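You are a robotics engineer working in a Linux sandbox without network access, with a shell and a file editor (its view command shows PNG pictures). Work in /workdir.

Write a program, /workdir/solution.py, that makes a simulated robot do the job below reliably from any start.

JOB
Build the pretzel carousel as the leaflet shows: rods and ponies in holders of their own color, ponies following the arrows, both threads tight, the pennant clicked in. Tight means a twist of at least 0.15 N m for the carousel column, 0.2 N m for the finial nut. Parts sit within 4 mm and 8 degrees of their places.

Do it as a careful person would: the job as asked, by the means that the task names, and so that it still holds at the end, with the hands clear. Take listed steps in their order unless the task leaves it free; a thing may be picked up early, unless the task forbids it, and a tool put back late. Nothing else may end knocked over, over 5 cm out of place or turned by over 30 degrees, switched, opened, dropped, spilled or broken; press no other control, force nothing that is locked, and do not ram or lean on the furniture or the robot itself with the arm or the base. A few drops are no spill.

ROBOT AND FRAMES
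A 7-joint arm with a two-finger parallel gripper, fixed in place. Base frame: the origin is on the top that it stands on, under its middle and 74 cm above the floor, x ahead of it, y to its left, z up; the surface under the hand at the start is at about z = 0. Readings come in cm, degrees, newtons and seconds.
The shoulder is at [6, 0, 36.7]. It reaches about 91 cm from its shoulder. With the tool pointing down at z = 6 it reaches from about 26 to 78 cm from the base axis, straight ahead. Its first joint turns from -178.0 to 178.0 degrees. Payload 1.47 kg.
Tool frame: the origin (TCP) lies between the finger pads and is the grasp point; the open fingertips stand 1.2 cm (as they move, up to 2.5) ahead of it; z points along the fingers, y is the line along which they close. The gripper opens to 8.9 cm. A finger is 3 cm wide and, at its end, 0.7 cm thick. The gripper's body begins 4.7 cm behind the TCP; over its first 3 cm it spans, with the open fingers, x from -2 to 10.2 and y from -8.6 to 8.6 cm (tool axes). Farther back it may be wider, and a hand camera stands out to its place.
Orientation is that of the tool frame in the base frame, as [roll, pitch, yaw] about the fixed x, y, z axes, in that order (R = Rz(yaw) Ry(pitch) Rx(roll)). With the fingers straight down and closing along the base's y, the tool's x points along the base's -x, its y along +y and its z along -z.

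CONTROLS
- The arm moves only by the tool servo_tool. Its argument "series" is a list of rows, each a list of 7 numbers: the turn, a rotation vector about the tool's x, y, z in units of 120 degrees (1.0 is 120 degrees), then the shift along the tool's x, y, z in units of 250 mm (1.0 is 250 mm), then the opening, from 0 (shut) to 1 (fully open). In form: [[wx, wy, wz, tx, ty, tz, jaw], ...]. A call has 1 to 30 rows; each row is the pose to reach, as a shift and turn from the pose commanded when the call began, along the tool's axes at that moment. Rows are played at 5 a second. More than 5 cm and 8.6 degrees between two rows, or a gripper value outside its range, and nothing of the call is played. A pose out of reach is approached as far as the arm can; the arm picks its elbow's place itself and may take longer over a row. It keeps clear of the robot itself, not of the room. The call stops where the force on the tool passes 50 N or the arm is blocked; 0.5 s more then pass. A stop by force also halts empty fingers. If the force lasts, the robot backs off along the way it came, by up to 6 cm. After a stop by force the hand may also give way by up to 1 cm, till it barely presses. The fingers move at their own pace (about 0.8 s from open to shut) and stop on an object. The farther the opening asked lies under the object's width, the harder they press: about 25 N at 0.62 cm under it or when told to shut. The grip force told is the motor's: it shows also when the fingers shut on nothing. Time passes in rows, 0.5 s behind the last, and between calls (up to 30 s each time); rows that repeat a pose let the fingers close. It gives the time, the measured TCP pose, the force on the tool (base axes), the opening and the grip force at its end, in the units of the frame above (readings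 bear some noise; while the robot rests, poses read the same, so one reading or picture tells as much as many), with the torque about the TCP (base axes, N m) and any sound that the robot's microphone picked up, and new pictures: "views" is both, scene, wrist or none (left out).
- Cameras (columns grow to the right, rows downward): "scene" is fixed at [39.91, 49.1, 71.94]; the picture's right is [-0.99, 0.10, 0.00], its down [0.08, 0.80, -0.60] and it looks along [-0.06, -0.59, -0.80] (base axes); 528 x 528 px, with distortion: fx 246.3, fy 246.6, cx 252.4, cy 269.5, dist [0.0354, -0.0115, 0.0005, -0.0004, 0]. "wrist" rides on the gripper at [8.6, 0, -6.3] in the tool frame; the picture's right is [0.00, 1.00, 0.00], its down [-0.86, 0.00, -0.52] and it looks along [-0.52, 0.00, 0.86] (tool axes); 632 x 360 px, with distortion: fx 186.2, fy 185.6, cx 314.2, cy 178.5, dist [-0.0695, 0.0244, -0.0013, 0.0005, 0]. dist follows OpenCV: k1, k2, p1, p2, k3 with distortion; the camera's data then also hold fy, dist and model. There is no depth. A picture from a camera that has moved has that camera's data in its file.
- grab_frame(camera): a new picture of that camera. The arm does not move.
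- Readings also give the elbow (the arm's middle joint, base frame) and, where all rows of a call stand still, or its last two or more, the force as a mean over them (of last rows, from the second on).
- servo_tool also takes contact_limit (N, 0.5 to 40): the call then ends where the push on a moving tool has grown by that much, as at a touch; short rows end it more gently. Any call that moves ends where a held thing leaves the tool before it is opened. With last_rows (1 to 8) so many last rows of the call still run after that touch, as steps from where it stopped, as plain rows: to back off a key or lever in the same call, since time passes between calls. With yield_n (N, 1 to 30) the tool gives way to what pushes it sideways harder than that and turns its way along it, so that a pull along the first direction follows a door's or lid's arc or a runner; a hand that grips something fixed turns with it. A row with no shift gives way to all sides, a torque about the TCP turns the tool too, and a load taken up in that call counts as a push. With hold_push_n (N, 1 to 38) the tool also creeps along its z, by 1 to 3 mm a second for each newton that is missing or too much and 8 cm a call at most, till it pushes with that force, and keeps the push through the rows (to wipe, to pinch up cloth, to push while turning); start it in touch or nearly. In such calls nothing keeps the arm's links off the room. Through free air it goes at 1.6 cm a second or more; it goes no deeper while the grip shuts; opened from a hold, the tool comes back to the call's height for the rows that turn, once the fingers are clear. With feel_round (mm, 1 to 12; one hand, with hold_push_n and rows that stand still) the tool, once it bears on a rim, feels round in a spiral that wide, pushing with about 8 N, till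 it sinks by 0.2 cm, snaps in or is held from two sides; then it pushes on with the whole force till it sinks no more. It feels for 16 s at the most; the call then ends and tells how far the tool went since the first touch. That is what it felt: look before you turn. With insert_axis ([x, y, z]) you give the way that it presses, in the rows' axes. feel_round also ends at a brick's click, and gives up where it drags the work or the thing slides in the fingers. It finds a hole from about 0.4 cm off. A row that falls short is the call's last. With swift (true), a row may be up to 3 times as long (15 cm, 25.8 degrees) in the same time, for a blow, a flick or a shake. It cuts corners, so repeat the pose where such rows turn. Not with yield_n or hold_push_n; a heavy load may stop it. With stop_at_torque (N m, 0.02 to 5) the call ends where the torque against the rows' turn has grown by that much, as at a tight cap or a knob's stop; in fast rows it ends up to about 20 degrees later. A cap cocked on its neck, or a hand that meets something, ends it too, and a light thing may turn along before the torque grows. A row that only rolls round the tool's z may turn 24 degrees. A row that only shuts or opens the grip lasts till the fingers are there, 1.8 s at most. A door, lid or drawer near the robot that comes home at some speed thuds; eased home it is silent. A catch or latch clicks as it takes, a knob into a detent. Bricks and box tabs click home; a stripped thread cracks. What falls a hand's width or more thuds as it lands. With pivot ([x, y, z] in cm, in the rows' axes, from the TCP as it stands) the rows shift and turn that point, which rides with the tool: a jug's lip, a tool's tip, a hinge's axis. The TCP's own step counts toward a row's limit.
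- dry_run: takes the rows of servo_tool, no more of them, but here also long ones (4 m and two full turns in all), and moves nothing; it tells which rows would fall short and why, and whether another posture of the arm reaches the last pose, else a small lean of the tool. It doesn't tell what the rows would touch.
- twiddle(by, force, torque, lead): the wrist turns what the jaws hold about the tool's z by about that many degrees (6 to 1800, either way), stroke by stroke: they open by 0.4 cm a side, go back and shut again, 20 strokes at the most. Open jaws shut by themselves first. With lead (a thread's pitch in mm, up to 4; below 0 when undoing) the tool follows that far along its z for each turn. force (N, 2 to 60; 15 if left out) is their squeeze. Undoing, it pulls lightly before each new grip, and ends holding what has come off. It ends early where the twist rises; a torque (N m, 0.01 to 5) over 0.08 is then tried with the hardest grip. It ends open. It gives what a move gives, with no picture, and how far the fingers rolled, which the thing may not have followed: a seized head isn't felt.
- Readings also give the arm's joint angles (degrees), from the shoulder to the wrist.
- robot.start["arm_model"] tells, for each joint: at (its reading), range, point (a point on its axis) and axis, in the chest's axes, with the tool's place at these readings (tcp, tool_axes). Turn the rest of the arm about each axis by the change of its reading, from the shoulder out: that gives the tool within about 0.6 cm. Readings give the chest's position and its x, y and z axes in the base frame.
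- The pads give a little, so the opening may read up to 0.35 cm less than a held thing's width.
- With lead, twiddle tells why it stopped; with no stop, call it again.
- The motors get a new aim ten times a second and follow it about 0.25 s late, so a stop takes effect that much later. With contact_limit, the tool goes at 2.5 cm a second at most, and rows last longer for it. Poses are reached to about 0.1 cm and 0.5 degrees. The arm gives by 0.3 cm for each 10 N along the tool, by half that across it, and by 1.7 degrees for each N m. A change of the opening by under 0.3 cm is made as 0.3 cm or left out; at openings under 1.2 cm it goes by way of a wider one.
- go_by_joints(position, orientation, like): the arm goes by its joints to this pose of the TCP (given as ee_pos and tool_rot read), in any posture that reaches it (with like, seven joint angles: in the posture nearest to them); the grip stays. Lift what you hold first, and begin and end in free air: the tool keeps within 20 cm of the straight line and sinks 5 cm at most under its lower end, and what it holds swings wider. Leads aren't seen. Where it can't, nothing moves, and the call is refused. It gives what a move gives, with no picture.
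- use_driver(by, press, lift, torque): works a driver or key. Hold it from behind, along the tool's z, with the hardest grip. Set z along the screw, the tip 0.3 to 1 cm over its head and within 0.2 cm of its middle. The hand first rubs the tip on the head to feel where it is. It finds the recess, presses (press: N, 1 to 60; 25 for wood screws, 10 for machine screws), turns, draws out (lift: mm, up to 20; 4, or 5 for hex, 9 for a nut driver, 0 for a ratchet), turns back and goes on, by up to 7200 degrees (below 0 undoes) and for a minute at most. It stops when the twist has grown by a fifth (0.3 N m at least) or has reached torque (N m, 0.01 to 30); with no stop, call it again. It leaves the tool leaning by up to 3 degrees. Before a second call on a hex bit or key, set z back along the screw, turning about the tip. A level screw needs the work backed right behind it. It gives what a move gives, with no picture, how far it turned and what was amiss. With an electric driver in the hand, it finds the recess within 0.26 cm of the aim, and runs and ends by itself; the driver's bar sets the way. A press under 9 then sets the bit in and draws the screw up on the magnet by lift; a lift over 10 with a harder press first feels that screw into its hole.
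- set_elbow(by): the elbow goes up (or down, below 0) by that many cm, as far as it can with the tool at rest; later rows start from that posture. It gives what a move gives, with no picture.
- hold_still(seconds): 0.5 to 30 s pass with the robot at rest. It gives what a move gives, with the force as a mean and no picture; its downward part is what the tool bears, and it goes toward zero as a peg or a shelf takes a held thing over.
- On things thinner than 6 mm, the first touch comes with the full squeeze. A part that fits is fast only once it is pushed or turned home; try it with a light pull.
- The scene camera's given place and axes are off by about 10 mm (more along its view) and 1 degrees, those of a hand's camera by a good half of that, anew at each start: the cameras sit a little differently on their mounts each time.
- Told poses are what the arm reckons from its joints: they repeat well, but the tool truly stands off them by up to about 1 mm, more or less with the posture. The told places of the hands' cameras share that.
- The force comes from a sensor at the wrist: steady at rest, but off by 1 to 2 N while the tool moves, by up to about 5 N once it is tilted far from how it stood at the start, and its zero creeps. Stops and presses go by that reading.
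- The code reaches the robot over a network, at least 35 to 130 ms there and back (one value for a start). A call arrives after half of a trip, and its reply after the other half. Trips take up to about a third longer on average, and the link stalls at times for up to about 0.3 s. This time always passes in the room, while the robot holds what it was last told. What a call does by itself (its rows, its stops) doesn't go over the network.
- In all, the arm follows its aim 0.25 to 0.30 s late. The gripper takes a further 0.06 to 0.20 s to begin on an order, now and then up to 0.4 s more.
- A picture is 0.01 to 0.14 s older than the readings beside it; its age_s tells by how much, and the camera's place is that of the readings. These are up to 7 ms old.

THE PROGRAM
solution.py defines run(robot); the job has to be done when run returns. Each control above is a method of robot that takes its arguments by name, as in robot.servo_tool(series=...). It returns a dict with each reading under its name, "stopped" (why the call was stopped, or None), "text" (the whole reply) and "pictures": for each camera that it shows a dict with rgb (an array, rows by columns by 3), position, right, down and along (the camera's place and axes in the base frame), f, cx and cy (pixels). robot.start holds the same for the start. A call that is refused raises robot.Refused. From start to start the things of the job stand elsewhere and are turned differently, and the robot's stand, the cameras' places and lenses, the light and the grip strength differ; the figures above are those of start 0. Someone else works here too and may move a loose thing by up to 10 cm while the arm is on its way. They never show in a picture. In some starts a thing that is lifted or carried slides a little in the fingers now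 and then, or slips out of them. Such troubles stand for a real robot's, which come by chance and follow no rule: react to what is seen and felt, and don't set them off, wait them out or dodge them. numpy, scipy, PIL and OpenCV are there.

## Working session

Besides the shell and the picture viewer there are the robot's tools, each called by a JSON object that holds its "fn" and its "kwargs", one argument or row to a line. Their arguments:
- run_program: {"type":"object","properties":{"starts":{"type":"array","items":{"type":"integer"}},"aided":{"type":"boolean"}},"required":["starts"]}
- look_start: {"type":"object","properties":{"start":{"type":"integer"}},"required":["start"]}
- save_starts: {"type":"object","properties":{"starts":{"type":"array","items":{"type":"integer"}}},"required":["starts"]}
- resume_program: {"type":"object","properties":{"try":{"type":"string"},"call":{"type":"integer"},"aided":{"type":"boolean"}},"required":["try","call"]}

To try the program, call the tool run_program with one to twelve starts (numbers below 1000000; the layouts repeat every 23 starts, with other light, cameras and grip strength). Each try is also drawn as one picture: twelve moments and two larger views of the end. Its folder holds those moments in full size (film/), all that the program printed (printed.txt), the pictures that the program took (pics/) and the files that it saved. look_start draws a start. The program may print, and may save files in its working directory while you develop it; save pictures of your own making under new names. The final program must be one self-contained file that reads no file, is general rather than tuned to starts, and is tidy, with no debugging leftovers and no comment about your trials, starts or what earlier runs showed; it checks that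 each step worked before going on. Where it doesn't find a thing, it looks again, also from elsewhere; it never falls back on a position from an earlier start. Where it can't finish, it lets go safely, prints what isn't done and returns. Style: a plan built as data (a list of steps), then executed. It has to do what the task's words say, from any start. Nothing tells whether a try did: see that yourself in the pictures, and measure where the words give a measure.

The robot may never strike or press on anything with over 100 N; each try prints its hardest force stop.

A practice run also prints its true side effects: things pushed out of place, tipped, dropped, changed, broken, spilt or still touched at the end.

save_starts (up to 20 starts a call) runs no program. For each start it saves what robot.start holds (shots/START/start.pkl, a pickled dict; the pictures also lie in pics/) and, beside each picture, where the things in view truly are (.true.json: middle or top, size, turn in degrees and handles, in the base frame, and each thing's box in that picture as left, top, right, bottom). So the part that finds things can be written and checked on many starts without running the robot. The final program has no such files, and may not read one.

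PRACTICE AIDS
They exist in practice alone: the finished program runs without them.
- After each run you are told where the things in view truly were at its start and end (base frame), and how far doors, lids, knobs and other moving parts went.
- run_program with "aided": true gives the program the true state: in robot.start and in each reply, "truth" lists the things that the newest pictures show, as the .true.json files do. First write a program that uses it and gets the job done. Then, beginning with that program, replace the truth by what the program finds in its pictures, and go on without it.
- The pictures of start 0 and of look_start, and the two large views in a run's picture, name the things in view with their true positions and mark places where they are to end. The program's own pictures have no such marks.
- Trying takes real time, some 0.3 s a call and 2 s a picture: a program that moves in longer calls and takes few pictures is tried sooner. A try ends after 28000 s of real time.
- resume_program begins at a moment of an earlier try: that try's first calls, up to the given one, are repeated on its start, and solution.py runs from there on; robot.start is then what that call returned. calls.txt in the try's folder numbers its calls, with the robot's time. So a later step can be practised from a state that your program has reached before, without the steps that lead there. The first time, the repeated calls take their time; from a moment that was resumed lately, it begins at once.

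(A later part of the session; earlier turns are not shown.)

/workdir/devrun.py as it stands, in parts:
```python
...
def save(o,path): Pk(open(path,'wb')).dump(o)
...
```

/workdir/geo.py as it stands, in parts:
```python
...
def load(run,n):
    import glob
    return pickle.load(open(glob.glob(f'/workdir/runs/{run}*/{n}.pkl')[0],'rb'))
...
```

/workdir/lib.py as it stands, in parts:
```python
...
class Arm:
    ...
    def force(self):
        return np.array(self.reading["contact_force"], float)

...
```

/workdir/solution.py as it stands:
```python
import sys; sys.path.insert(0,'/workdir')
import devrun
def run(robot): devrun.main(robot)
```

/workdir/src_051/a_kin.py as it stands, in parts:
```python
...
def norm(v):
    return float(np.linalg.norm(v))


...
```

{"fn": "run_program", "kwargs": {
  "starts": [2322,2317,2318,2319,2313,2302,2314,2300,2306,2312],
  "aided": true
}}

```text
start 2322: the program ran to its end; ended at 1492 s after 684 calls; force stops 0; side effects: none; picture: runs/051_start2322/film.png
truly, at the start (base frame, cm): carousel base middle [39.5, 8.1, 2.1], turned 51.0 degrees; rod guide middle [64.7, 13.2, 1.0], turned -137.0 degrees; pink pretzel rod middle [25.6, -1.4, 7.4], turned 43.0 degrees; white pretzel rod middle [33.4, -9.8, 7.4], turned 43.0 degrees; pink pretzel rod middle [28.2, -4.2, 7.4], turned 43.0 degrees; white pretzel rod middle [35.9, -12.6, 7.4], turned 43.0 degrees; pink pretzel rod middle [30.8, -7.0, 7.4], turned 43.0 degrees; white pretzel rod middle [38.5, -15.4, 7.4], turned 43.0 degrees; blue pony middle [16.9, -14.5, 4.0], turned -126.0 degrees; yellow pony middle [21.7, -18.0, 4.0], turned -126.0 degrees; purple pony middle [26.6, -21.5, 4.0], turned -126.0 degrees; blue pony middle [11.9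, -21.5, 4.0], turned -126.0 degrees; yellow pony middle [16.7, -25.0, 4.0], turned -126.0 degrees; purple pony middle [21.6, -28.5, 4.0], turned -126.0 degrees; striped canopy middle [79.3, 26.1, 2.9], turned -147.0 degrees; carousel column middle [47.1, 28.2, 1.1], turned -6.0 degrees
truly, at the end (base frame, cm): carousel base middle [39.4, 8.1, 2.1], turned 50.0 degrees; white pretzel rod middle [38.7, 4.2, 8.8], turned 5.0 degrees; blue pony middle [34.7, 2.4, 5.6], turned -40.0 degrees; yellow pony middle [42.0, 1.2, 5.6], turned 20.0 degrees; purple pony middle [46.7, 6.9, 5.6], turned 80.0 degrees; striped canopy middle [39.5, 8.2, 15.9], turned -142.0 degrees; finial nut middle [39.4, 8.1, 20.2], turned 93.0 degrees; pennant middle [40.5, 9.4, 22.7], turned 51.0 degrees
prepared
done: make room round the base
screw on the column: something is in the way
done: screw on the column
done: seat the rod guide
done: seat the white rod
done: seat the white rod
done: seat the white rod
done: seat the pink rod
done: seat the pink rod
done: seat the pink rod
done: seat the purple pony
done: seat the purple pony
done: seat the yellow pony
done: seat the yellow pony
seat the blue pony: things don't stand as planned
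done: seat the blue pony
done: seat the blue pony
done: look over the base
done: seat the canopy
done: screw on the finial nut
done: click in the pennant

start 2317: the program ran to its end; ended at 2163 s after 1002 calls; force stops 0; side effects: none; picture: runs/051_start2317/film.png
truly, at the start (base frame, cm): carousel base middle [27.3, 21.7, 2.1], turned 123.0 degrees; rod guide middle [56.0, 11.1, 1.0], turned -145.0 degrees; pink pretzel rod middle [26.7, -3.4, 7.4], turned 42.0 degrees; white pretzel rod middle [34.2, -11.9, 7.4], turned 42.0 degrees; pink pretzel rod middle [29.2, -6.2, 7.4], turned 42.0 degrees; white pretzel rod middle [36.8, -14.8, 7.4], turned 42.0 degrees; pink pretzel rod middle [31.7, -9.1, 7.4], turned 42.0 degrees; white pretzel rod middle [39.3, -17.6, 7.4], turned 42.0 degrees; blue pony middle [19.7, -14.3, 4.0], turned -141.0 degrees; yellow pony middle [23.5, -19.0, 4.0], turned -141.0 degrees; purple pony middle [27.3, -23.6, 4.0], turned -141.0 degrees; blue pony middle [13.1, -19.8, 4.0], turned -141.0 degrees; yellow pony middle [16.9, -24.4, 4.0], turned -141.0 degrees; purple pony middle [20.7, -29.1, 4.0], turned -141.0 degrees; striped canopy middle [68.8, 36.5, 2.9], turned -36.0 degrees; carousel column middle [78.2, 20.6, 1.1], turned -130.0 degrees
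truly, at the end (base frame, cm): carousel base middle [38.9, 12.7, 2.1], turned 123.0 degrees; pink pretzel rod middle [35.5, 14.7, 8.8], turned 177.0 degrees; white pretzel rod middle [38.9, 16.7, 8.8], turned 93.0 degrees; blue pony middle [34.9, 19.0, 5.6], turned -147.0 degrees; yellow pony middle [31.6, 12.3, 5.6], turned -87.0 degrees; purple pony middle [42.3, 19.3, 5.6], turned 153.0 degrees; striped canopy middle [39.0, 12.8, 15.9], turned -35.0 degrees; finial nut middle [38.9, 12.7, 20.2], turned -94.0 degrees; pennant middle [39.7, 14.2, 22.7], turned 64.0 degrees
prepared
done: make room round the base
done: screw on the column
done: seat the rod guide
done: seat the white rod
done: seat the white rod
done: seat the white rod
done: seat the pink rod
done: seat the pink rod
done: seat the pink rod
done: seat the purple pony
done: seat the purple pony
seat the yellow pony: the arm was stopped on its way: the held thing left the tool; the commanded pose is now the measured one
seat the yellow pony: the yellow pony is not where it was
done: seat the yellow pony
seat the yellow pony: the yellow pony is not where it was
done: seat the yellow pony
done: seat the blue pony
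done: seat the blue pony
done: look over the base
done: seat the canopy
done: screw on the finial nut
click in the pennant: the pennant is not where it was
done: click in the pennant

start 2318: the program ran to its end; ended at 2060 s after 789 calls; force stops 0; side effects: none; picture: runs/051_start2318/film.png
truly, at the start (base frame, cm): carousel base middle [37.8, -2.5, 2.1], turned -135.0 degrees; rod guide middle [53.1, 8.2, 1.0], turned -153.0 degrees; pink pretzel rod middle [22.0, -6.1, 7.4], turned 49.0 degrees; white pretzel rod middle [30.6, -13.5, 7.4], turned 49.0 degrees; pink pretzel rod middle [24.9, -8.6, 7.4], turned 49.0 degrees; white pretzel rod middle [33.5, -16.0, 7.4], turned 49.0 degrees; pink pretzel rod middle [27.8, -11.0, 7.4], turned 49.0 degrees; white pretzel rod middle [36.4, -18.5, 7.4], turned 49.0 degrees; blue pony middle [17.9, -18.9, 4.0], turned -156.0 degrees; yellow pony middle [20.3, -24.4, 4.0], turned -156.0 degrees; purple pony middle [22.7, -29.9, 4.0], turned -156.0 degrees; blue pony middle [10.0, -22.3, 4.0], turned -156.0 degrees; yellow pony middle [12.4, -27.8, 4.0], turned -156.0 degrees; purple pony middle [14.8, -33.3, 4.0], turned -156.0 degrees; striped canopy middle [72.3, 21.2, 2.9], turned -14.0 degrees; carousel column middle [22.2, 5.1, 1.1], turned -152.0 degrees
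truly, at the end (base frame, cm): carousel base middle [37.8, -2.5, 2.1], turned -135.0 degrees; rod guide middle [37.9, -2.5, 11.4], turned -139.0 degrees; pink pretzel rod middle [35.0, 0.4, 8.8], turned -176.0 degrees; white pretzel rod middle [28.7, -12.4, 7.4], turned 48.0 degrees; pink pretzel rod middle [41.5, -1.9, 8.7], turned 147.0 degrees; white pretzel rod middle [38.9, 1.3, 8.8], turned -77.0 degrees; pink pretzel rod middle [36.8, -6.3, 8.8], turned -64.0 degrees; white pretzel rod middle [40.6, -5.3, 8.8], turned 32.0 degrees; blue pony middle [17.9, -18.9, 4.0], turned -156.0 degrees; yellow pony middle [20.3, -24.4, 4.0], turned -156.0 degrees; purple pony middle [22.7, -29.9, 4.0], turned -156.0 degrees; blue pony middle [10.0, -22.3, 4.0], turned -156.0 degrees; yellow pony middle [12.4, -27.8, 4.0], turned -156.0 degrees; purple pony middle [14.8, -33.3, 4.0], turned -156.0 degrees; striped canopy middle [72.3, 21.2, 2.9], turned -14.0 degrees; carousel column middle [37.8, -2.5, 11.2], turned -50.0 degrees
prepared
done: make room round the base
done: screw on the column
done: seat the rod guide
seat the white rod: the white rod is not where it was
seat the white rod: no grip serves for the white rod
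seat the white rod: the white rod is not where it was
seat the white rod: no grip serves for the white rod
seat the white rod: the white rod is not where it was
done: seat the white rod
seat the pink rod: the pink rod is not where it was
done: seat the pink rod
seat the pink rod: the pink rod is not where it was
done: seat the pink rod
seat the pink rod: the pink rod doesn't go in
done: make room round the base
seat the pink rod: the pink rod doesn't sit right
seat the pink rod: no grip serves for the pink rod
seat the white rod: no grip serves for the white rod
seat the white rod: no grip serves for the white rod
seat the pink rod: no grip serves for the pink rod
seat the white rod: no grip serves for the white rod
seat the white rod: no grip serves for the white rod
seat the pink rod: no grip serves for the pink rod
done: seat the white rod
seat the white rod: no grip serves for the white rod
seat the pink rod: no grip serves for the pink rod
seat the white rod: no grip serves for the white rod
seat the pink rod: no grip serves for the pink rod
seat the white rod: no grip serves for the white rod
seat the pink rod: no grip serves for the pink rod
seat the white rod: no grip serves for the white rod
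seat the pink rod: no grip serves for the pink rod
seat the white rod: no grip serves for the white rod
seat the pink rod: no grip serves for the pink rod
seat the white rod: no grip serves for the white rod
seat the pink rod: no grip serves for the pink rod
seat the white rod: no grip serves for the white rod
seat the pink rod: no grip serves for the pink rod
seat the white rod: no grip serves for the white rod
not done: seat the white rod
not done: seat the pink rod
not done: seat the purple pony
not done: seat the purple pony
not done: seat the yellow pony
not done: seat the yellow pony
not done: seat the blue pony
not done: seat the blue pony
not done: look over the base
not done: seat the canopy
not done: screw on the finial nut
not done: click in the pennant

start 2319: the program ran to its end; ended at 1205 s after 519 calls; force stops 0; side effects: none; picture: runs/051_start2319/film.png
truly, at the start (base frame, cm): carousel base middle [32.3, 36.0, 2.1], turned -86.0 degrees; rod guide middle [34.8, 56.5, 1.0], turned -165.0 degrees; pink pretzel rod middle [20.9, 21.8, 7.4], turned 87.0 degrees; white pretzel rod middle [32.3, 21.2, 7.4], turned 87.0 degrees; pink pretzel rod middle [24.7, 21.6, 7.4], turned 87.0 degrees; white pretzel rod middle [36.1, 21.0, 7.4], turned 87.0 degrees; pink pretzel rod middle [28.5, 21.4, 7.4], turned 87.0 degrees; white pretzel rod middle [39.9, 20.8, 7.4], turned 87.0 degrees; blue pony middle [28.3, 1.9, 4.0], turned -54.0 degrees; yellow pony middle [33.1, 5.4, 4.0], turned -54.0 degrees; purple pony middle [37.9, 9.0, 4.0], turned -54.0 degrees; blue pony middle [33.3, -5.1, 4.0], turned -54.0 degrees; yellow pony middle [38.2, -1.5, 4.0], turned -54.0 degrees; purple pony middle [43.0, 2.0, 4.0], turned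 -54.0 degrees; striped canopy middle [33.2, 77.6, 2.9], turned 54.0 degrees; carousel column middle [14.8, 33.2, 1.1], turned 4.0 degrees
truly, at the end (base frame, cm): carousel base middle [32.3, 36.0, 2.1], turned -86.0 degrees; striped canopy middle [32.3, 36.0, 15.9], turned 55.0 degrees; finial nut middle [32.3, 36.0, 20.2], turned 160.0 degrees; pennant middle [32.6, 37.6, 22.7], turned 79.0 degrees; leaflet middle [55.5, 38.5, 13.3], turned -93.0 degrees
prepared
done: make room round the base
done: screw on the column
done: seat the rod guide
done: seat the white rod
done: seat the white rod
done: seat the white rod
done: seat the pink rod
done: seat the pink rod
done: seat the pink rod
done: seat the purple pony
done: seat the purple pony
done: seat the yellow pony
done: seat the blue pony
done: seat the yellow pony
done: seat the blue pony
done: look over the base
done: seat the canopy
done: screw on the finial nut
done: click in the pennant

start 2313: the program ran to its end; ended at 1448 s after 630 calls; force stops 0; side effects: none; picture: runs/051_start2313/film.png
truly, at the start (base frame, cm): carousel base middle [40.3, 28.1, 2.1], turned 101.0 degrees; rod guide middle [19.8, 29.6, 1.0], turned 22.0 degrees; pink pretzel rod middle [57.2, 11.8, 7.4], turned 179.0 degrees; white pretzel rod middle [57.4, 23.2, 7.4], turned 179.0 degrees; pink pretzel rod middle [57.3, 15.6, 7.4], turned 179.0 degrees; white pretzel rod middle [57.5, 27.0, 7.4], turned 179.0 degrees; pink pretzel rod middle [57.4, 19.4, 7.4], turned 179.0 degrees; white pretzel rod middle [57.6, 30.8, 7.4], turned 179.0 degrees; blue pony middle [68.9, 19.0, 4.0], turned -10.0 degrees; yellow pony middle [69.8, 24.9, 4.0], turned -10.0 degrees; purple pony middle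 [70.8, 30.8, 4.0], turned -10.0 degrees; blue pony middle [77.3, 17.6, 4.0], turned -10.0 degrees; yellow pony middle [78.3, 23.5, 4.0], turned -10.0 degrees; purple pony middle [79.3, 29.4, 4.0], turned -10.0 degrees; striped canopy middle [-2.2, 30.9, 2.9], turned -43.0 degrees; carousel column middle [44.3, 6.4, 1.1], turned -133.0 degrees
truly, at the end (base frame, cm): carousel base middle [40.2, 28.1, 2.1], turned 101.0 degrees; blue pony middle [38.9, 35.4, 5.6], turned -169.0 degrees; yellow pony middle [33.2, 30.5, 5.6], turned -109.0 degrees; purple pony middle [45.9, 32.9, 5.6], turned 131.0 degrees; striped canopy middle [40.3, 28.1, 15.9], turned -19.0 degrees; finial nut middle [40.2, 28.1, 20.2], turned -117.0 degrees; pennant middle [39.7, 26.6, 22.7], turned -110.0 degrees; leaflet middle [37.6, 50.9, 13.3], turned -1.0 degrees
prepared
done: make room round the base
done: screw on the column
done: seat the rod guide
done: seat the pink rod
done: seat the pink rod
done: seat the pink rod
done: seat the white rod
done: seat the white rod
done: seat the white rod
done: seat the blue pony
done: seat the yellow pony
seat the purple pony: the purple pony is not where it was
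done: seat the purple pony
done: seat the blue pony
done: seat the yellow pony
seat the purple pony: things don't stand as planned
seat the purple pony: the purple pony is not where it was
done: seat the purple pony
done: look over the base
done: seat the canopy
done: screw on the finial nut
click in the pennant: things don't stand as planned
done: click in the pennant

start 2302: the program ran to its end; ended at 1314 s after 561 calls; force stops 0; side effects: none; picture: runs/051_start2302/film.png
truly, at the start (base frame, cm): carousel base middle [25.0, 28.5, 2.1], turned 0.0 degrees; rod guide middle [6.9, 35.1, 1.0], turned 116.0 degrees; pink pretzel rod middle [41.4, 18.6, 7.4], turned -176.0 degrees; white pretzel rod middle [40.5, 30.0, 7.4], turned -176.0 degrees; pink pretzel rod middle [41.1, 22.4, 7.4], turned -176.0 degrees; white pretzel rod middle [40.2, 33.8, 7.4], turned -176.0 degrees; pink pretzel rod middle [40.8, 26.2, 7.4], turned -176.0 degrees; white pretzel rod middle [39.9, 37.6, 7.4], turned -176.0 degrees; blue pony middle [50.9, 27.3, 4.0], turned -9.0 degrees; yellow pony middle [51.8, 33.2, 4.0], turned -9.0 degrees; purple pony middle [52.7, 39.1, 4.0], turned -9.0 degrees; blue pony middle [59.4, 26.0, 4.0], turned -9.0 degrees; yellow pony middle [60.3, 31.9, 4.0], turned -9.0 degrees; purple pony middle [61.2, 37.9, 4.0], turned -9.0 degrees; striped canopy middle [-19.2, 39.5, 2.9], turned -39.0 degrees; carousel column middle [18.4, 40.5, 1.1], turned -2.0 degrees
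truly, at the end (base frame, cm): carousel base middle [26.1, 28.9, 2.1], turned -1.0 degrees; yellow pony middle [30.0, 35.2, 5.6], turned 148.0 degrees; purple pony middle [22.5, 35.4, 5.6], turned -152.0 degrees; blue pony middle [18.7, 29.1, 5.6], turned -91.0 degrees; striped canopy middle [26.2, 28.9, 15.9], turned -56.0 degrees; finial nut middle [26.1, 28.9, 20.2], turned -175.0 degrees; pennant middle [27.8, 28.9, 22.7], turned -1.0 degrees
prepared
done: make room round the base
done: screw on the column
done: seat the rod guide
done: seat the white rod
done: seat the pink rod
done: seat the white rod
done: seat the pink rod
done: seat the pink rod
done: seat the white rod
done: seat the blue pony
done: seat the yellow pony
done: seat the blue pony
done: seat the purple pony
done: seat the yellow pony
done: seat the purple pony
done: look over the base
done: seat the canopy
done: screw on the finial nut
done: click in the pennant

start 2314: the program ran to its end; ended at 1450 s after 661 calls; force stops 0; side effects: none; picture: runs/051_start2314/film.png
truly, at the start (base frame, cm): carousel base middle [33.9, 14.7, 2.1], turned -55.0 degrees; rod guide middle [59.8, 13.3, 1.0], turned 23.0 degrees; pink pretzel rod middle [23.1, 1.3, 7.4], turned 48.0 degrees; white pretzel rod middle [31.6, -6.3, 7.4], turned 48.0 degrees; pink pretzel rod middle [25.9, -1.2, 7.4], turned 48.0 degrees; white pretzel rod middle [34.4, -8.9, 7.4], turned 48.0 degrees; pink pretzel rod middle [28.7, -3.8, 7.4], turned 48.0 degrees; white pretzel rod middle [37.2, -11.4, 7.4], turned 48.0 degrees; blue pony middle [22.2, -16.5, 4.0], turned -141.0 degrees; yellow pony middle [25.9, -21.2, 4.0], turned -141.0 degrees; purple pony middle [29.7, -25.9,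 4.0], turned -141.0 degrees; blue pony middle [15.5, -21.9, 4.0], turned -141.0 degrees; yellow pony middle [19.2, -26.6, 4.0], turned -141.0 degrees; purple pony middle [23.0, -31.2, 4.0], turned -141.0 degrees; striped canopy middle [82.4, 23.8, 2.9], turned -158.0 degrees; carousel column middle [51.9, 2.8, 1.1], turned 155.0 degrees
truly, at the end (base frame, cm): carousel base middle [37.0, 15.9, 2.1], turned -55.0 degrees; blue pony middle [32.7, 21.9, 5.6], turned -144.0 degrees; purple pony middle [40.2, 22.6, 5.6], turned 155.0 degrees; striped canopy middle [37.0, 15.9, 15.9], turned -138.0 degrees; finial nut middle [37.0, 15.9, 20.2], turned -178.0 degrees; pennant middle [37.7, 17.4, 22.7], turned 65.0 degrees
prepared
done: make room round the base
done: screw on the column
done: seat the rod guide
done: seat the white rod
done: seat the white rod
done: seat the white rod
done: seat the pink rod
done: seat the pink rod
done: seat the pink rod
done: seat the purple pony
done: seat the purple pony
seat the yellow pony: the arm was stopped on its way: the held thing left the tool; the commanded pose is now the measured one
done: seat the yellow pony
done: seat the yellow pony
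done: seat the blue pony
done: seat the blue pony
done: look over the base
done: seat the canopy
done: screw on the finial nut
done: click in the pennant

start 2300: the program ran to its end; ended at 1341 s after 603 calls; force stops 0; side effects: none; picture: runs/051_start2300/film.png
truly, at the start (base frame, cm): carousel base middle [22.5, -6.1, 2.1], turned 90.0 degrees; rod guide middle [32.3, 11.3, 1.0], turned -90.0 degrees; pink pretzel rod middle [18.5, -21.2, 7.4], turned 89.0 degrees; white pretzel rod middle [29.9, -21.4, 7.4], turned 89.0 degrees; pink pretzel rod middle [22.3, -21.3, 7.4], turned 89.0 degrees; white pretzel rod middle [33.7, -21.5, 7.4], turned 89.0 degrees; pink pretzel rod middle [26.1, -21.3, 7.4], turned 89.0 degrees; white pretzel rod middle [37.5, -21.5, 7.4], turned 89.0 degrees; blue pony middle [18.1, -31.3, 4.0], turned -118.0 degrees; yellow pony middle [23.4, -34.1, 4.0], turned -118.0 degrees; purple pony middle [28.7, -36.9, 4.0], turned -118.0 degrees; blue pony middle [14.0, -38.9, 4.0], turned -118.0 degrees; yellow pony middle [19.3, -41.7, 4.0], turned -118.0 degrees; purple pony middle [24.6, -44.5, 4.0], turned -118.0 degrees; striped canopy middle [48.8, 32.1, 2.9], turned 166.0 degrees; carousel column middle [13.6, 35.5, 1.1], turned -161.0 degrees
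truly, at the end (base frame, cm): carousel base middle [-0.9, -38.1, 2.1], turned 90.0 degrees; rod guide middle [-0.9, -38.0, 11.4], turned -93.0 degrees; pink pretzel rod middle [3.0, -38.1, 8.8], turned 105.0 degrees; white pretzel rod middle [1.1, -34.6, 8.8], turned 90.0 degrees; pink pretzel rod middle [-2.9, -34.6, 8.8], turned 15.0 degrees; yellow pony middle [5.5, -41.9, 5.6], turned 60.0 degrees; blue pony middle [-0.9, -30.7, 5.6], turned 180.0 degrees; purple pony middle [5.5, -34.4, 5.6], turned 120.0 degrees; striped canopy middle [-1.0, -38.1, 15.9], turned 153.0 degrees; carousel column middle [-0.9, -38.1, 11.2], turned 56.0 degrees; finial nut middle [-0.9, -38.1, 20.2], turned 130.0 degrees; pennant middle [-1.8, -36.7, 22.7], turned 122.0 degrees
prepared
done: make room round the base
done: screw on the column
done: seat the rod guide
done: seat the white rod
done: seat the white rod
done: seat the white rod
done: seat the pink rod
done: seat the pink rod
done: seat the pink rod
done: seat the yellow pony
done: seat the purple pony
done: seat the purple pony
done: seat the blue pony
done: seat the yellow pony
done: seat the blue pony
done: look over the base
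done: seat the canopy
done: screw on the finial nut
done: click in the pennant

start 2306: the program ran to its end; ended at 1363 s after 561 calls; force stops 0; side effects: none; picture: runs/051_start2306/film.png
truly, at the start (base frame, cm): carousel base middle [26.4, -17.1, 2.1], turned 179.0 degrees; rod guide middle [32.5, 6.6, 1.0], turned -67.0 degrees; pink pretzel rod middle [23.5, -34.7, 7.4], turned 90.0 degrees; white pretzel rod middle [34.9, -34.6, 7.4], turned 90.0 degrees; pink pretzel rod middle [27.3, -34.7, 7.4], turned 90.0 degrees; white pretzel rod middle [38.7, -34.6, 7.4], turned 90.0 degrees; pink pretzel rod middle [31.1, -34.6, 7.4], turned 90.0 degrees; white pretzel rod middle [42.5, -34.6, 7.4], turned 90.0 degrees; blue pony middle [26.3, -42.8, 4.0], turned -97.0 degrees; yellow pony middle [32.2, -43.5, 4.0], turned -97.0 degrees; purple pony middle [38.2, -44.3, 4.0], turned -97.0 degrees; blue pony middle [25.2, -51.3, 4.0], turned -97.0 degrees; yellow pony middle [31.1, -52.1, 4.0], turned -97.0 degrees; purple pony middle [37.1, -52.8, 4.0], turned -97.0 degrees; striped canopy middle [38.9, 27.8, 2.9], turned 102.0 degrees; carousel column middle [8.4, -22.1, 1.1], turned 97.0 degrees
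truly, at the end (base frame, cm): striped canopy middle [6.1, -49.0, 15.9], turned -162.0 degrees; finial nut middle [6.1, -49.0, 20.2], turned 97.0 degrees; pennant middle [4.9, -47.9, 22.7], turned 136.0 degrees
prepared
make room round the base: the base is not where it was
done: make room round the base
done: screw on the column
done: seat the rod guide
done: seat the white rod
done: seat the pink rod
done: seat the white rod
done: seat the pink rod
done: seat the white rod
done: seat the pink rod
done: seat the blue pony
done: seat the yellow pony
done: seat the blue pony
done: seat the purple pony
done: seat the yellow pony
done: seat the purple pony
done: look over the base
done: seat the canopy
done: screw on the finial nut
done: click in the pennant

start 2312: the program ran to its end; ended at 1586 s after 751 calls; force stops 0; side effects: none; picture: runs/051_start2312/film.png
truly, at the start (base frame, cm): carousel base middle [33.4, 10.8, 2.1], turned -53.0 degrees; rod guide middle [19.8, 24.4, 1.0], turned 48.0 degrees; pink pretzel rod middle [38.3, -6.2, 7.4], turned 131.0 degrees; white pretzel rod middle [47.0, 1.2, 7.4], turned 131.0 degrees; pink pretzel rod middle [41.2, -3.7, 7.4], turned 131.0 degrees; white pretzel rod middle [49.9, 3.7, 7.4], turned 131.0 degrees; pink pretzel rod middle [44.1, -1.3, 7.4], turned 131.0 degrees; white pretzel rod middle [52.7, 6.2, 7.4], turned 131.0 degrees; blue pony middle [43.0, -17.3, 4.0], turned -78.0 degrees; yellow pony middle [48.8, -16.1, 4.0], turned -78.0 degrees; purple pony middle [54.7, -14.8, 4.0], turned -78.0 degrees; blue pony middle [44.7, -25.7, 4.0], turned -78.0 degrees; yellow pony middle [50.6, -24.5, 4.0], turned -78.0 degrees; purple pony middle [56.5, -23.3, 4.0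], turned -78.0 degrees; striped canopy middle [8.3, 51.0, 2.9], turned 44.0 degrees; carousel column middle [22.7, 2.7, 1.1], turned 164.0 degrees
truly, at the end (base frame, cm): carousel base middle [31.1, -31.3, 2.1], turned -53.0 degrees; pink pretzel rod middle [30.7, -27.3, 8.8], turned 97.0 degrees; white pretzel rod middle [27.5, -29.7, 8.8], turned -173.0 degrees; white pretzel rod middle [34.7, -29.1, 8.8], turned 37.0 degrees; blue pony middle [26.7, -25.3, 5.6], turned -143.0 degrees; yellow pony middle [23.8, -32.2, 5.6], turned -83.0 degrees; yellow pony middle [38.5, -30.4, 5.6], turned 97.0 degrees; purple pony middle [34.1, -24.5, 5.6], turned 157.0 degrees; striped canopy middle [31.1, -31.4, 15.9], turned 156.0 degrees; carousel column middle [31.1, -31.3, 11.2], turned 11.0 degrees; finial nut middle [31.1, -31.3, 20.2], turned -65.0 degrees; pennant middle [29.5, -31.5, 22.7], turned -172.0 degrees
prepared
done: make room round the base
done: screw on the column
done: seat the rod guide
done: seat the white rod
done: seat the white rod
done: seat the white rod
done: seat the pink rod
done: seat the pink rod
done: seat the pink rod
done: seat the yellow pony
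seat the blue pony: the blue pony doesn't go in
seat the blue pony: the blue pony doesn't go in
done: seat the blue pony
done: seat the blue pony
done: seat the yellow pony
done: seat the purple pony
done: seat the purple pony
done: look over the base
done: seat the canopy
done: screw on the finial nut
done: click in the pennant
```

```bash
cd /workdir && cp lib.py solution.py; grep -c leant runs/051_*/log.txt; cat > sq.sh <<'E'
sed -n "$2,$3p" runs/$(echo $1 | sed 's/:/_start/')/log.txt | grep -v "fit base\|pic p\|fit rod rack\|fit pony tray" | sed -E "s/ T \[[^]]*\]//; s/ q \[[^]]*\]//; s/ t [0-9.]+//; s/dq3 -?[0-9]+//; s/\{'contact_limit': ([0-9.]+)\}/c\1/; s/'mean force[^']*',?//; s/, /,/g; s/ +/ /g; s/servo //" | awk '/HELD/{c++; if(c>1) next} !/HELD/{c=0} {print}' | cut -c1-170
E
grep -n "^##\|locate\|heard" runs/051_start2318/log.txt | cut -c1-150 | head -48
```

```text
runs/051_start2300/log.txt:0
runs/051_start2302/log.txt:0
runs/051_start2306/log.txt:0
runs/051_start2312/log.txt:0
runs/051_start2313/log.txt:0
runs/051_start2314/log.txt:0
runs/051_start2317/log.txt:0
runs/051_start2318/log.txt:0
runs/051_start2319/log.txt:0
runs/051_start2322/log.txt:0
45:## prepared [77s]
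46:## done: make room round the base [83s]
77:   locate column 3 conv 0.87 tilt 93 | at [33.3, 25.6, 1.1] err [ 0.11 -0.05 -0.08] tilt 93
108:   locate column 3 conv 0.83 tilt 0 | at [36.7, 25.9, 8.6] err [ 0.02 -0.15 -0.05] tilt 0
163:## done: screw on the column [468s]
217:## done: seat the rod guide [569s]
222:## seat the white rod: the white rod is not where it was [573s]
233:   locate white rod 3 conv 0.67 tilt 90 | at [34.9, -18.2, 7.4] err [ 4.9  -6.91 -6.68] tilt 0
234:   locate white rod 3 conv 0.55 tilt 34 | at [34.9, -18.2, 7.4] err [21.72  6.09 -0.22] tilt 0
235:## seat the white rod: no grip serves for the white rod [593s]
252:   locate white rod 7 conv 0.53 tilt 85 | at [34.9, -18.2, 7.4] err [ 5.12 -6.6  -6.02] tilt 0
264:   locate white rod 4 conv 0.61 tilt 90 | at [34.9, -18.2, 7.4] err [ 4.94 -6.88 -6.95] tilt 0
269:## seat the white rod: the white rod is not where it was [663s]
280:   locate white rod 3 conv 0.62 tilt 90 | at [34.9, -18.2, 7.4] err [ 9.17 -2.33 -6.68] tilt 0
281:   locate white rod 3 conv 0.40 tilt 173 | at [34.9, -18.2, 7.4] err [12.5  -4.56 -1.34] tilt 0
282:## seat the white rod: no grip serves for the white rod [686s]
299:   locate white rod 7 conv 0.57 tilt 87 | at [34.9, -18.2, 7.4] err [ 9.47 -1.9  -6.21] tilt 0
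310:   locate white rod 4 conv 0.56 tilt 91 | at [34.9, -18.2, 7.4] err [ 9.14 -2.46 -6.99] tilt 0
318:## seat the white rod: the white rod is not where it was [760s]
329:   locate white rod 3 conv 0.65 tilt 0 | at [34.9, -18.2, 7.4] err [ 0.07 -0.1   0.17] tilt 0
336:   locate white rod 6 conv 0.71 tilt 0 | at [34.9, -18.2, 7.4] err [ 0.05 -0.08  0.09] tilt 0
366:## done: seat the white rod [845s]
371:## seat the pink rod: the pink rod is not where it was [849s]
381:   locate pink rod 3 conv 0.67 tilt 2 | at [20.8, -5.5, 7.4] err [0.26 0.04 0.04] tilt 0
389:   locate pink rod 6 conv 0.63 tilt 0 | at [20.8, -5.5, 7.4] err [0.05 0.01 0.04] tilt 0
419:## done: seat the pink rod [931s]
427:## seat the pink rod: the pink rod is not where it was [938s]
437:   locate pink rod 3 conv 0.62 tilt 3 | at [26.5, -10.5, 7.4] err [ 0.    0.15 -0.01] tilt 0
444:   locate pink rod 6 conv 0.59 tilt 1 | at [26.5, -10.5, 7.4] err [-0.06 -0.02  0.01] tilt 0
474:## done: seat the pink rod [1017s]
513:## seat the pink rod: the pink rod doesn't go in [1142s]
526:   locate base 3 conv 0.74 tilt 0 | at [37.8, -2.5, 2.1] err [-0.01 -0.13  0.01] tilt 0
527:## done: make room round the base [1168s]
560:   locate pink rod 3 conv 0.47 tilt 1 | at [41.5, -1.9, 8.7] err [ 0.8   0.61 -2.37] tilt 16
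568:   locate pink rod 6 conv 0.59 tilt 17 | at [41.5, -1.9, 8.7] err [-0.07 -0.11  0.01] tilt 16
569:## seat the pink rod: the pink rod doesn't sit right [1259s]
570:## seat the pink rod: no grip serves for the pink rod [1315s]
578:   locate pink rod 3 conv 0.71 tilt 18 | at [41.5, -1.9, 8.7] err [-0.13 -0.17 -0.01] tilt 16
579:## seat the white rod: no grip serves for the white rod [1348s]
595:   locate white rod 7 conv 0.57 tilt 89 | at [31.2, -15.3, 7.4] err [  8.34 -10.09  -6.5 ] tilt 11
596:## seat the white rod: no grip serves for the white rod [1383s]
604:   locate white rod 3 conv 0.56 tilt 90 | at [40.6, -5.3, 8.8] err [12.5  -5.42 -8.08] tilt 0
605:   locate white rod 3 conv 0.56 tilt 90 | at [40.6, -5.3, 8.8] err [12.5  -5.42 -8.08] tilt 0
606:## seat the pink rod: no grip serves for the pink rod [1471s]
613:   locate pink rod 3 conv 0.67 tilt 17 | at [41.5, -1.9, 8.7] err [-0.1  -0.11  0.  ] tilt 16
621:   locate pink rod 6 conv 0.61 tilt 17 | at [41.5, -1.9, 8.7] err [-0.07 -0.12  0.01] tilt 16
622:## seat the white rod: no grip serves for the white rod [1521s]
639:   locate white rod 7 conv 0.53 tilt 4 | at [31.2, -15.3, 7.4] err [-0.57  0.4  -0.09] tilt 11
```

View /workdir/runs/051_start2318/film.png

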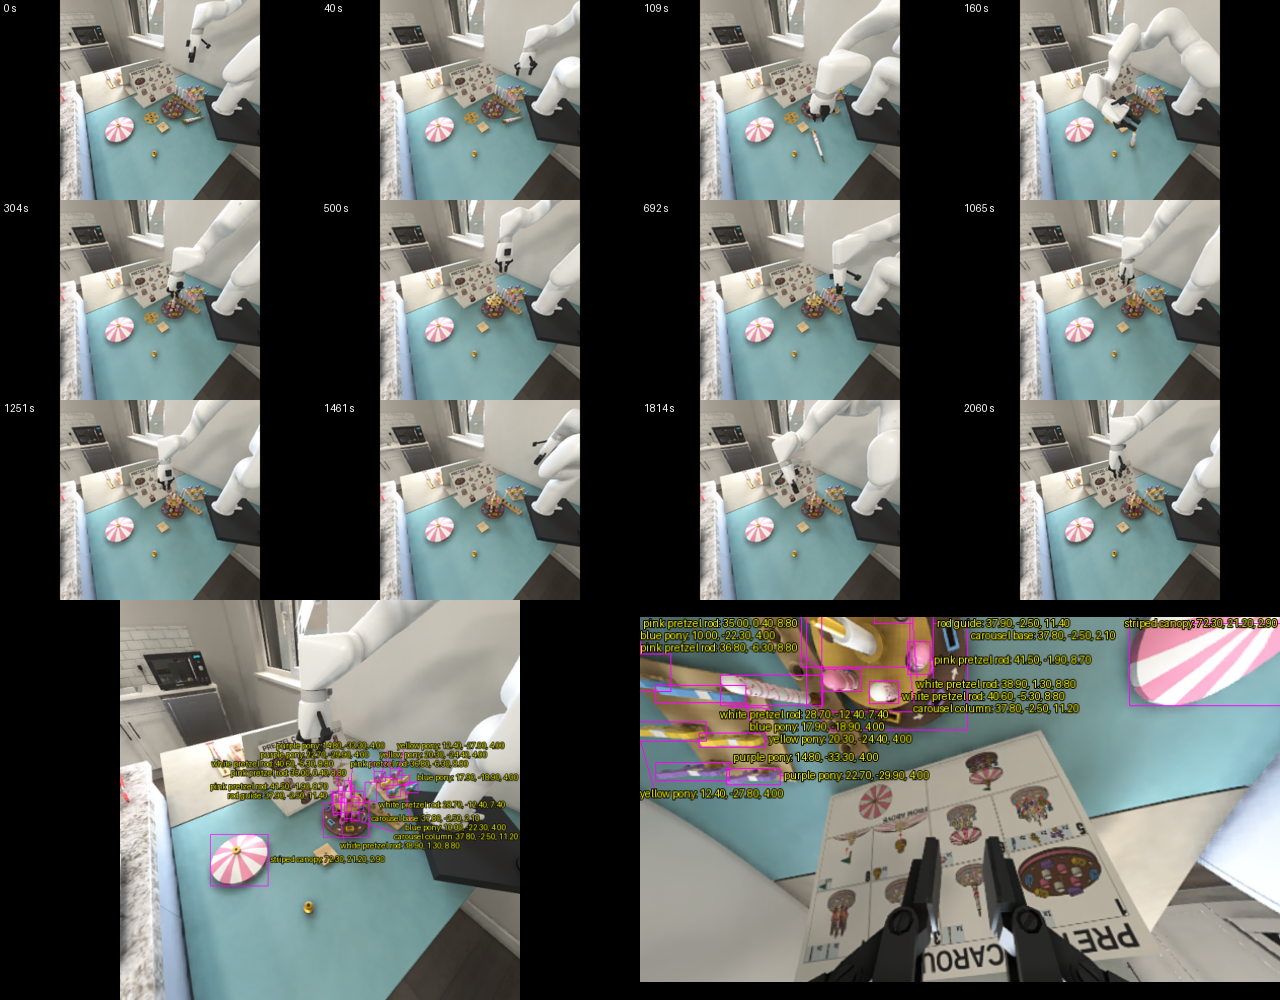

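```bash
cd /workdir && cat dev.py | head -60; ls runs/051_start2318 | tr '\n' ' ' | cut -c1-600
```

```text
# development wrapper: logs every call and keeps every picture
import sys; sys.path.insert(0,'/workdir')
import pickle, time, numpy as np
SKIP=('time','ee_pos','tool_rot','contact_force','torque','gripper_width','gripper_force','joint angles','elbow','chest position','chest axes',"joints allow a turn about the tool's z of",'stops so far','mean force','hardest press of base, trunk or arm so far')
def P(*a):
    with open('log.txt','a') as f: print(*a,file=f)
class Spy:
    def __init__(s,r): s.r=r; s.start=r.start; s.Refused=r.Refused; s.last=r.start; s.n=0; s.calls=0; s.truth=None
    def __getattr__(s,name):
        def f(**k):
            s.calls+=1
            try: l=getattr(s.r,name)(**k)
            except s.Refused as e: s.calls-=1; P(s.calls,name,'REFUSED',e,{a:np.round(b,1).tolist() for a,b in k.items() if a in('position','orientation','like')}); raise
            if name=='grab_frame':
                d=dict(l['pictures'][k['camera']]); d.update(ee_pos=s.last['ee_pos'],tool_rot=s.last['tool_rot'],w=s.last['gripper_width'],q=s.last['joint angles'],truth=l.get('truth'))
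                s.truth=l.get('truth'); pickle.dump(d,open('p%03d.pkl'%s.n,'wb')); P(s.calls,'pic p%03d'%s.n); s.n+=1
                return l
            o={a:(np.round(b,2).tolist() if not isinstance(b,str) else b) for a,b in k.items() if a not in('series','views','position','orientation','like')}
            q=np.array(l['joint angles']); ex=''
            if 'like' in k: ex='dq %.0f'%np.abs(q-k['like']).max()
            elif 'series' in k: ex='n%d d%.2f dq3 %.0f'%(len(k['series']),25*np.linalg.norm(k['series'][-1][3:6]),q[2]-s.last['joint angles'][2])
            P(s.calls,name[:5],o or '',ex,'t',l['time'],l['ee_pos'],l['tool_rot'],'F',l['contact_force'],'T',l['torque'],'w',l['gripper_width'],'q',[round(x) for x in q])
            t=[x for x in l['text'].split('\n') if x.split(':')[0] not in SKIP]
            if t: P('   ',[x.replace('the force on the tool changed by as much as was asked','TOUCH').split('; the commanded')[0] for x in t])
            s.last=l
            return l
        return f
calls.txt errs.pkl film film.png job0029.pkl job0128.pkl job0156.pkl job0168.pkl job0195.pkl job0207.pkl job0233.pkl job0253.pkl job0274.pkl job0292.pkl job0313.pkl job0332.pkl job0353.pkl job0387.pkl job0414.pkl job0421.pkl job0436.pkl job0443.pkl job0456.pkl job0480.pkl job0496.pkl job0509.pkl job0561.pkl job0576.pkl job0584.pkl job0608.pkl job0614.pkl job0644.pkl job0650.pkl job0656.pkl job0662.pkl job0686.pkl job0699.pkl job0706.pkl job0719.pkl job0744.pkl job0750.pkl loc0056.pkl loc0083.pkl loc0168.pkl loc0184.pkl loc0195.pkl loc0207.pkl loc0223.pkl loc0233.pkl loc0247.pkl loc0253.pkl loc
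```

```bash
cd /workdir && cat > t_rack.py <<'E'
import sys,glob,pickle,numpy as np,re
# when did the pennant (in the rack) or a rod in the rack move?
for d in sorted(glob.glob('runs/%s'%sys.argv[1])):
    last=None; out=[]
    for f in sorted(glob.glob(d+'/p[0-9]*.pkl')):
        tr=pickle.load(open(f,'rb'))['truth'] or []
        r=[x for x in tr if x['name']==sys.argv[2]]
        if not r: continue
        c=np.array(r[0]['centre'])
        if c[2]>4.5: break
        if last is not None and np.linalg.norm(c-last[0])>.35: out.append('%s..%s %s'%(last[1],f[-8:-4],(c-last[0]).round(1)))
        last=c,f[-8:-4]
    print(d[5:],out[:6])
E
python3 - <<'E'
import pickle,glob
for f in sorted(glob.glob('runs/051_start2318/p[0-9]*.pkl'))[:46]:
    tr=pickle.load(open(f,'rb'))['truth']
    r=sorted(x['centre'][:2] for x in tr if 'pretzel rod' in x['name']); 
    if r and (r[0],r[-1])!=globals().get('l'): print(f[-8:-4],len(r),r[0],r[-1]); l=(r[0],r[-1])
print({x['name'] for x in tr})
E
```

```text
p000 6 [22.0, -6.1] [36.4, -18.5]
p033 6 [20.8, -5.5] [34.9, -18.2]
{'white pretzel rod', 'striped canopy', 'rod guide', 'blue pony', 'pink pretzel rod', 'purple pony', 'carousel base', 'carousel column', 'yellow pony'}
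```

```bash
cd /workdir && n=$(grep -n "pic p032" runs/051_start2318/log.txt | cut -d: -f1); sed -n "$((n-8)),$((n+14))p" runs/051_start2318/log.txt | cut -c1-200; python3 - <<'E'
import pickle
from PIL import Image
W=Image.new('RGB',(1264,720))
for i,n in enumerate((30,31,32,33)): W.paste(Image.fromarray(pickle.load(open('runs/051_start2318/p%03d.pkl'%n,'rb'))['rgb']),(632*(i%2),360*(i//2)))
W.save('v/a.png')
E
```

```text
102 servo  n1 d0.00 dq3 0 t 305.4 [37.81, -2.47, 16.47] [-179.8, 0.0, -62.5] F [-0.2, 0.1, -0.4] T [-0.02, -0.03, -0.01] w 2.8 q [-34, -12, 31, 159, 12, 32, 49]
103 servo  n3 d2.27 dq3 -1 t 306.6 [37.85, -2.48, 18.73] [-179.8, 0.0, -62.5] F [0.3, 0.6, -0.2] T [-0.09, 0.04, -0.02] w 2.8 q [-32, -16, 30, 158, 14, 37, 48]
104 servo  n10 d10.77 dq3 -6 t 309.3 [37.82, -2.57, 29.55] [-179.8, 0.0, -62.6] F [-0.2, 0.4, -0.2] T [-0.06, -0.04, -0.01] w 2.8 q [-30, -31, 24, 148, 14, 61, 46]
105 servo  n1 d0.00 dq3 0 t 310.4 [37.82, -2.57, 29.54] [-179.8, 0.0, -62.5] F [-0.2, 0.3, -0.4] T [-0.05, -0.04, -0.01] w 3.39 q [-30, -31, 24, 148, 14, 61, 46]
106 go_by  dq 9 t 311.9 [38.08, -3.44, 24.46] [-179.8, 45.1, -75.2] F [0.3, 0.7, -0.1] T [-0.07, 0.03, 0.05] w 3.39 q [-36, 2, 7, 134, 32, 80, 31]
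107 pic p031
   fit base  n258 m0.91 [-0.11  0.01 -0.21] [-0.  -0.   0.1] | err [-0.04  0.  ] z0 -0.2/0.0 tilt 0 dyaw -0.2
108 servo {'contact_limit': 7.0} n5 d10.30 dq3 0 t 317.0 [37.99, -3.36, 14.14] [-179.9, 45.0, -75.2] F [0.6, 0.8, 0.0] T [-0.07, 0.05, 0.08] w 3.39 q [-34, 17, 8, 136, 34, 65, 24]
109 pic p032
   fit base  n417 m0.86 [ 0.    0.02 -0.18] [ 0.   0.  -0.1] | err [-0.04  0.02] z0 -0.2/0.0 tilt 0 dyaw -0.3
110 servo {'contact_limit': 7.0} n2 d1.70 dq3 -0 t 318.7 [38.0, -3.37, 12.41] [-179.9, 45.0, -75.1] F [0.3, 0.8, 0.2] T [-0.11, 0.02, 0.06] w 3.39 q [-34, 20, 7, 136, 34, 62, 23]
111 servo {'contact_limit': 4.0} n6 d1.80 dq3 0 t 320.5 [37.99, -3.39, 10.66] [-179.9, 45.0, -75.2] F [0.8, 1.0, 0.0] T [-0.1, 0.08, 0.11] w 3.39 q [-34, 22, 7, 135, 35, 60, 21]
112 servo  n1 d0.00 dq3 0 t 321.7 [38.03, -3.39, 10.67] [-179.8, 44.9, -75.1] F [1.9, 1.4, 0.5] T [-0.13, 0.03, 0.08] w 2.21 q [-34, 22, 7, 135, 35, 60, 21]
113 servo  n3 d0.07 dq3 0 t 322.9 [37.99, -3.39, 10.66] [-179.7, 45.0, -77.4] F [0.6, 0.5, 4.0] T [0.01, 0.0, 0.24] w 2.21 q [-34, 22, 7, 136, 37, 59, 21]
114 servo  n3 d0.05 dq3 -0 t 324.1 [37.93, -3.41, 10.67] [-179.5, 45.2, -80.2] F [0.7, 0.8, 3.8] T [-0.05, 0.0, 0.21] w 2.21 q [-35, 21, 7, 138, 39, 58, 21]
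115 servo  n3 d0.05 dq3 -0 t 325.3 [37.89, -3.42, 10.67] [-179.7, 44.9, -83.7] F [0.9, 1.3, 3.8] T [-0.06, 0.04, 0.24] w 2.16 q [-35, 20, 7, 139, 41, 57, 22]
116 servo  n3 d0.05 dq3 0 t 326.6 [37.84, -3.41, 10.64] [-179.8, 45.0, -86.5] F [0.4, 1.2, 4.0] T [-0.07, -0.01, 0.22] w 2.16 q [-35, 20, 7, 140, 44, 56, 22]
117 servo  n3 d0.05 dq3 0 t 327.8 [37.8, -3.4, 10.63] [-179.8, 45.0, -89.6] F [0.9, 0.3, 3.3] T [0.0, 0.06, 0.32] w 2.16 q [-36, 19, 7, 142, 46, 55, 22]
118 servo  n3 d0.05 dq3 0 t 329.0 [37.76, -3.41, 10.64] [-179.8, 45.1, -92.5] F [1.3, 2.2, 4.6] T [-0.04, 0.04, 0.3] w 2.21 q [-36, 18, 7, 143, 48, 54, 22]
119 servo  n3 d0.05 dq3 0 t 330.2 [37.71, -3.4, 10.64] [-179.7, 44.8, -95.7] F [1.1, 0.6, 3.6] T [0.02, 0.04, 0.27] w 2.21 q [-36, 17, 7, 145, 52, 52, 22]
120 servo  n3 d0.05 dq3 0 t 331.4 [37.69, -3.4, 10.63] [-179.7, 44.9, -98.5] F [0.8, 0.7, 4.2] T [0.02, 0.01, 0.26] w 2.21 q [-37, 16, 7, 146, 54, 52, 22]
121 servo  n3 d0.05 dq3 0 t 332.6 [37.64, -3.39, 10.62] [-179.6, 45.1, -101.6] F [2.7, 2.8, 3.2] T [0.01, 0.01, 0.25] w 2.21 q [-37, 16, 7, 148, 57, 51, 21]
122 servo  n3 d0.05 dq3 0 t 333.8 [37.58, -3.38, 10.63] [-179.9, 45.0, -104.5] F [2.6, 0.8, 3.5] T [0.03, -0.08, 0.19] w 2.21 q [-37, 15, 8, 149, 60, 50, 22]
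```

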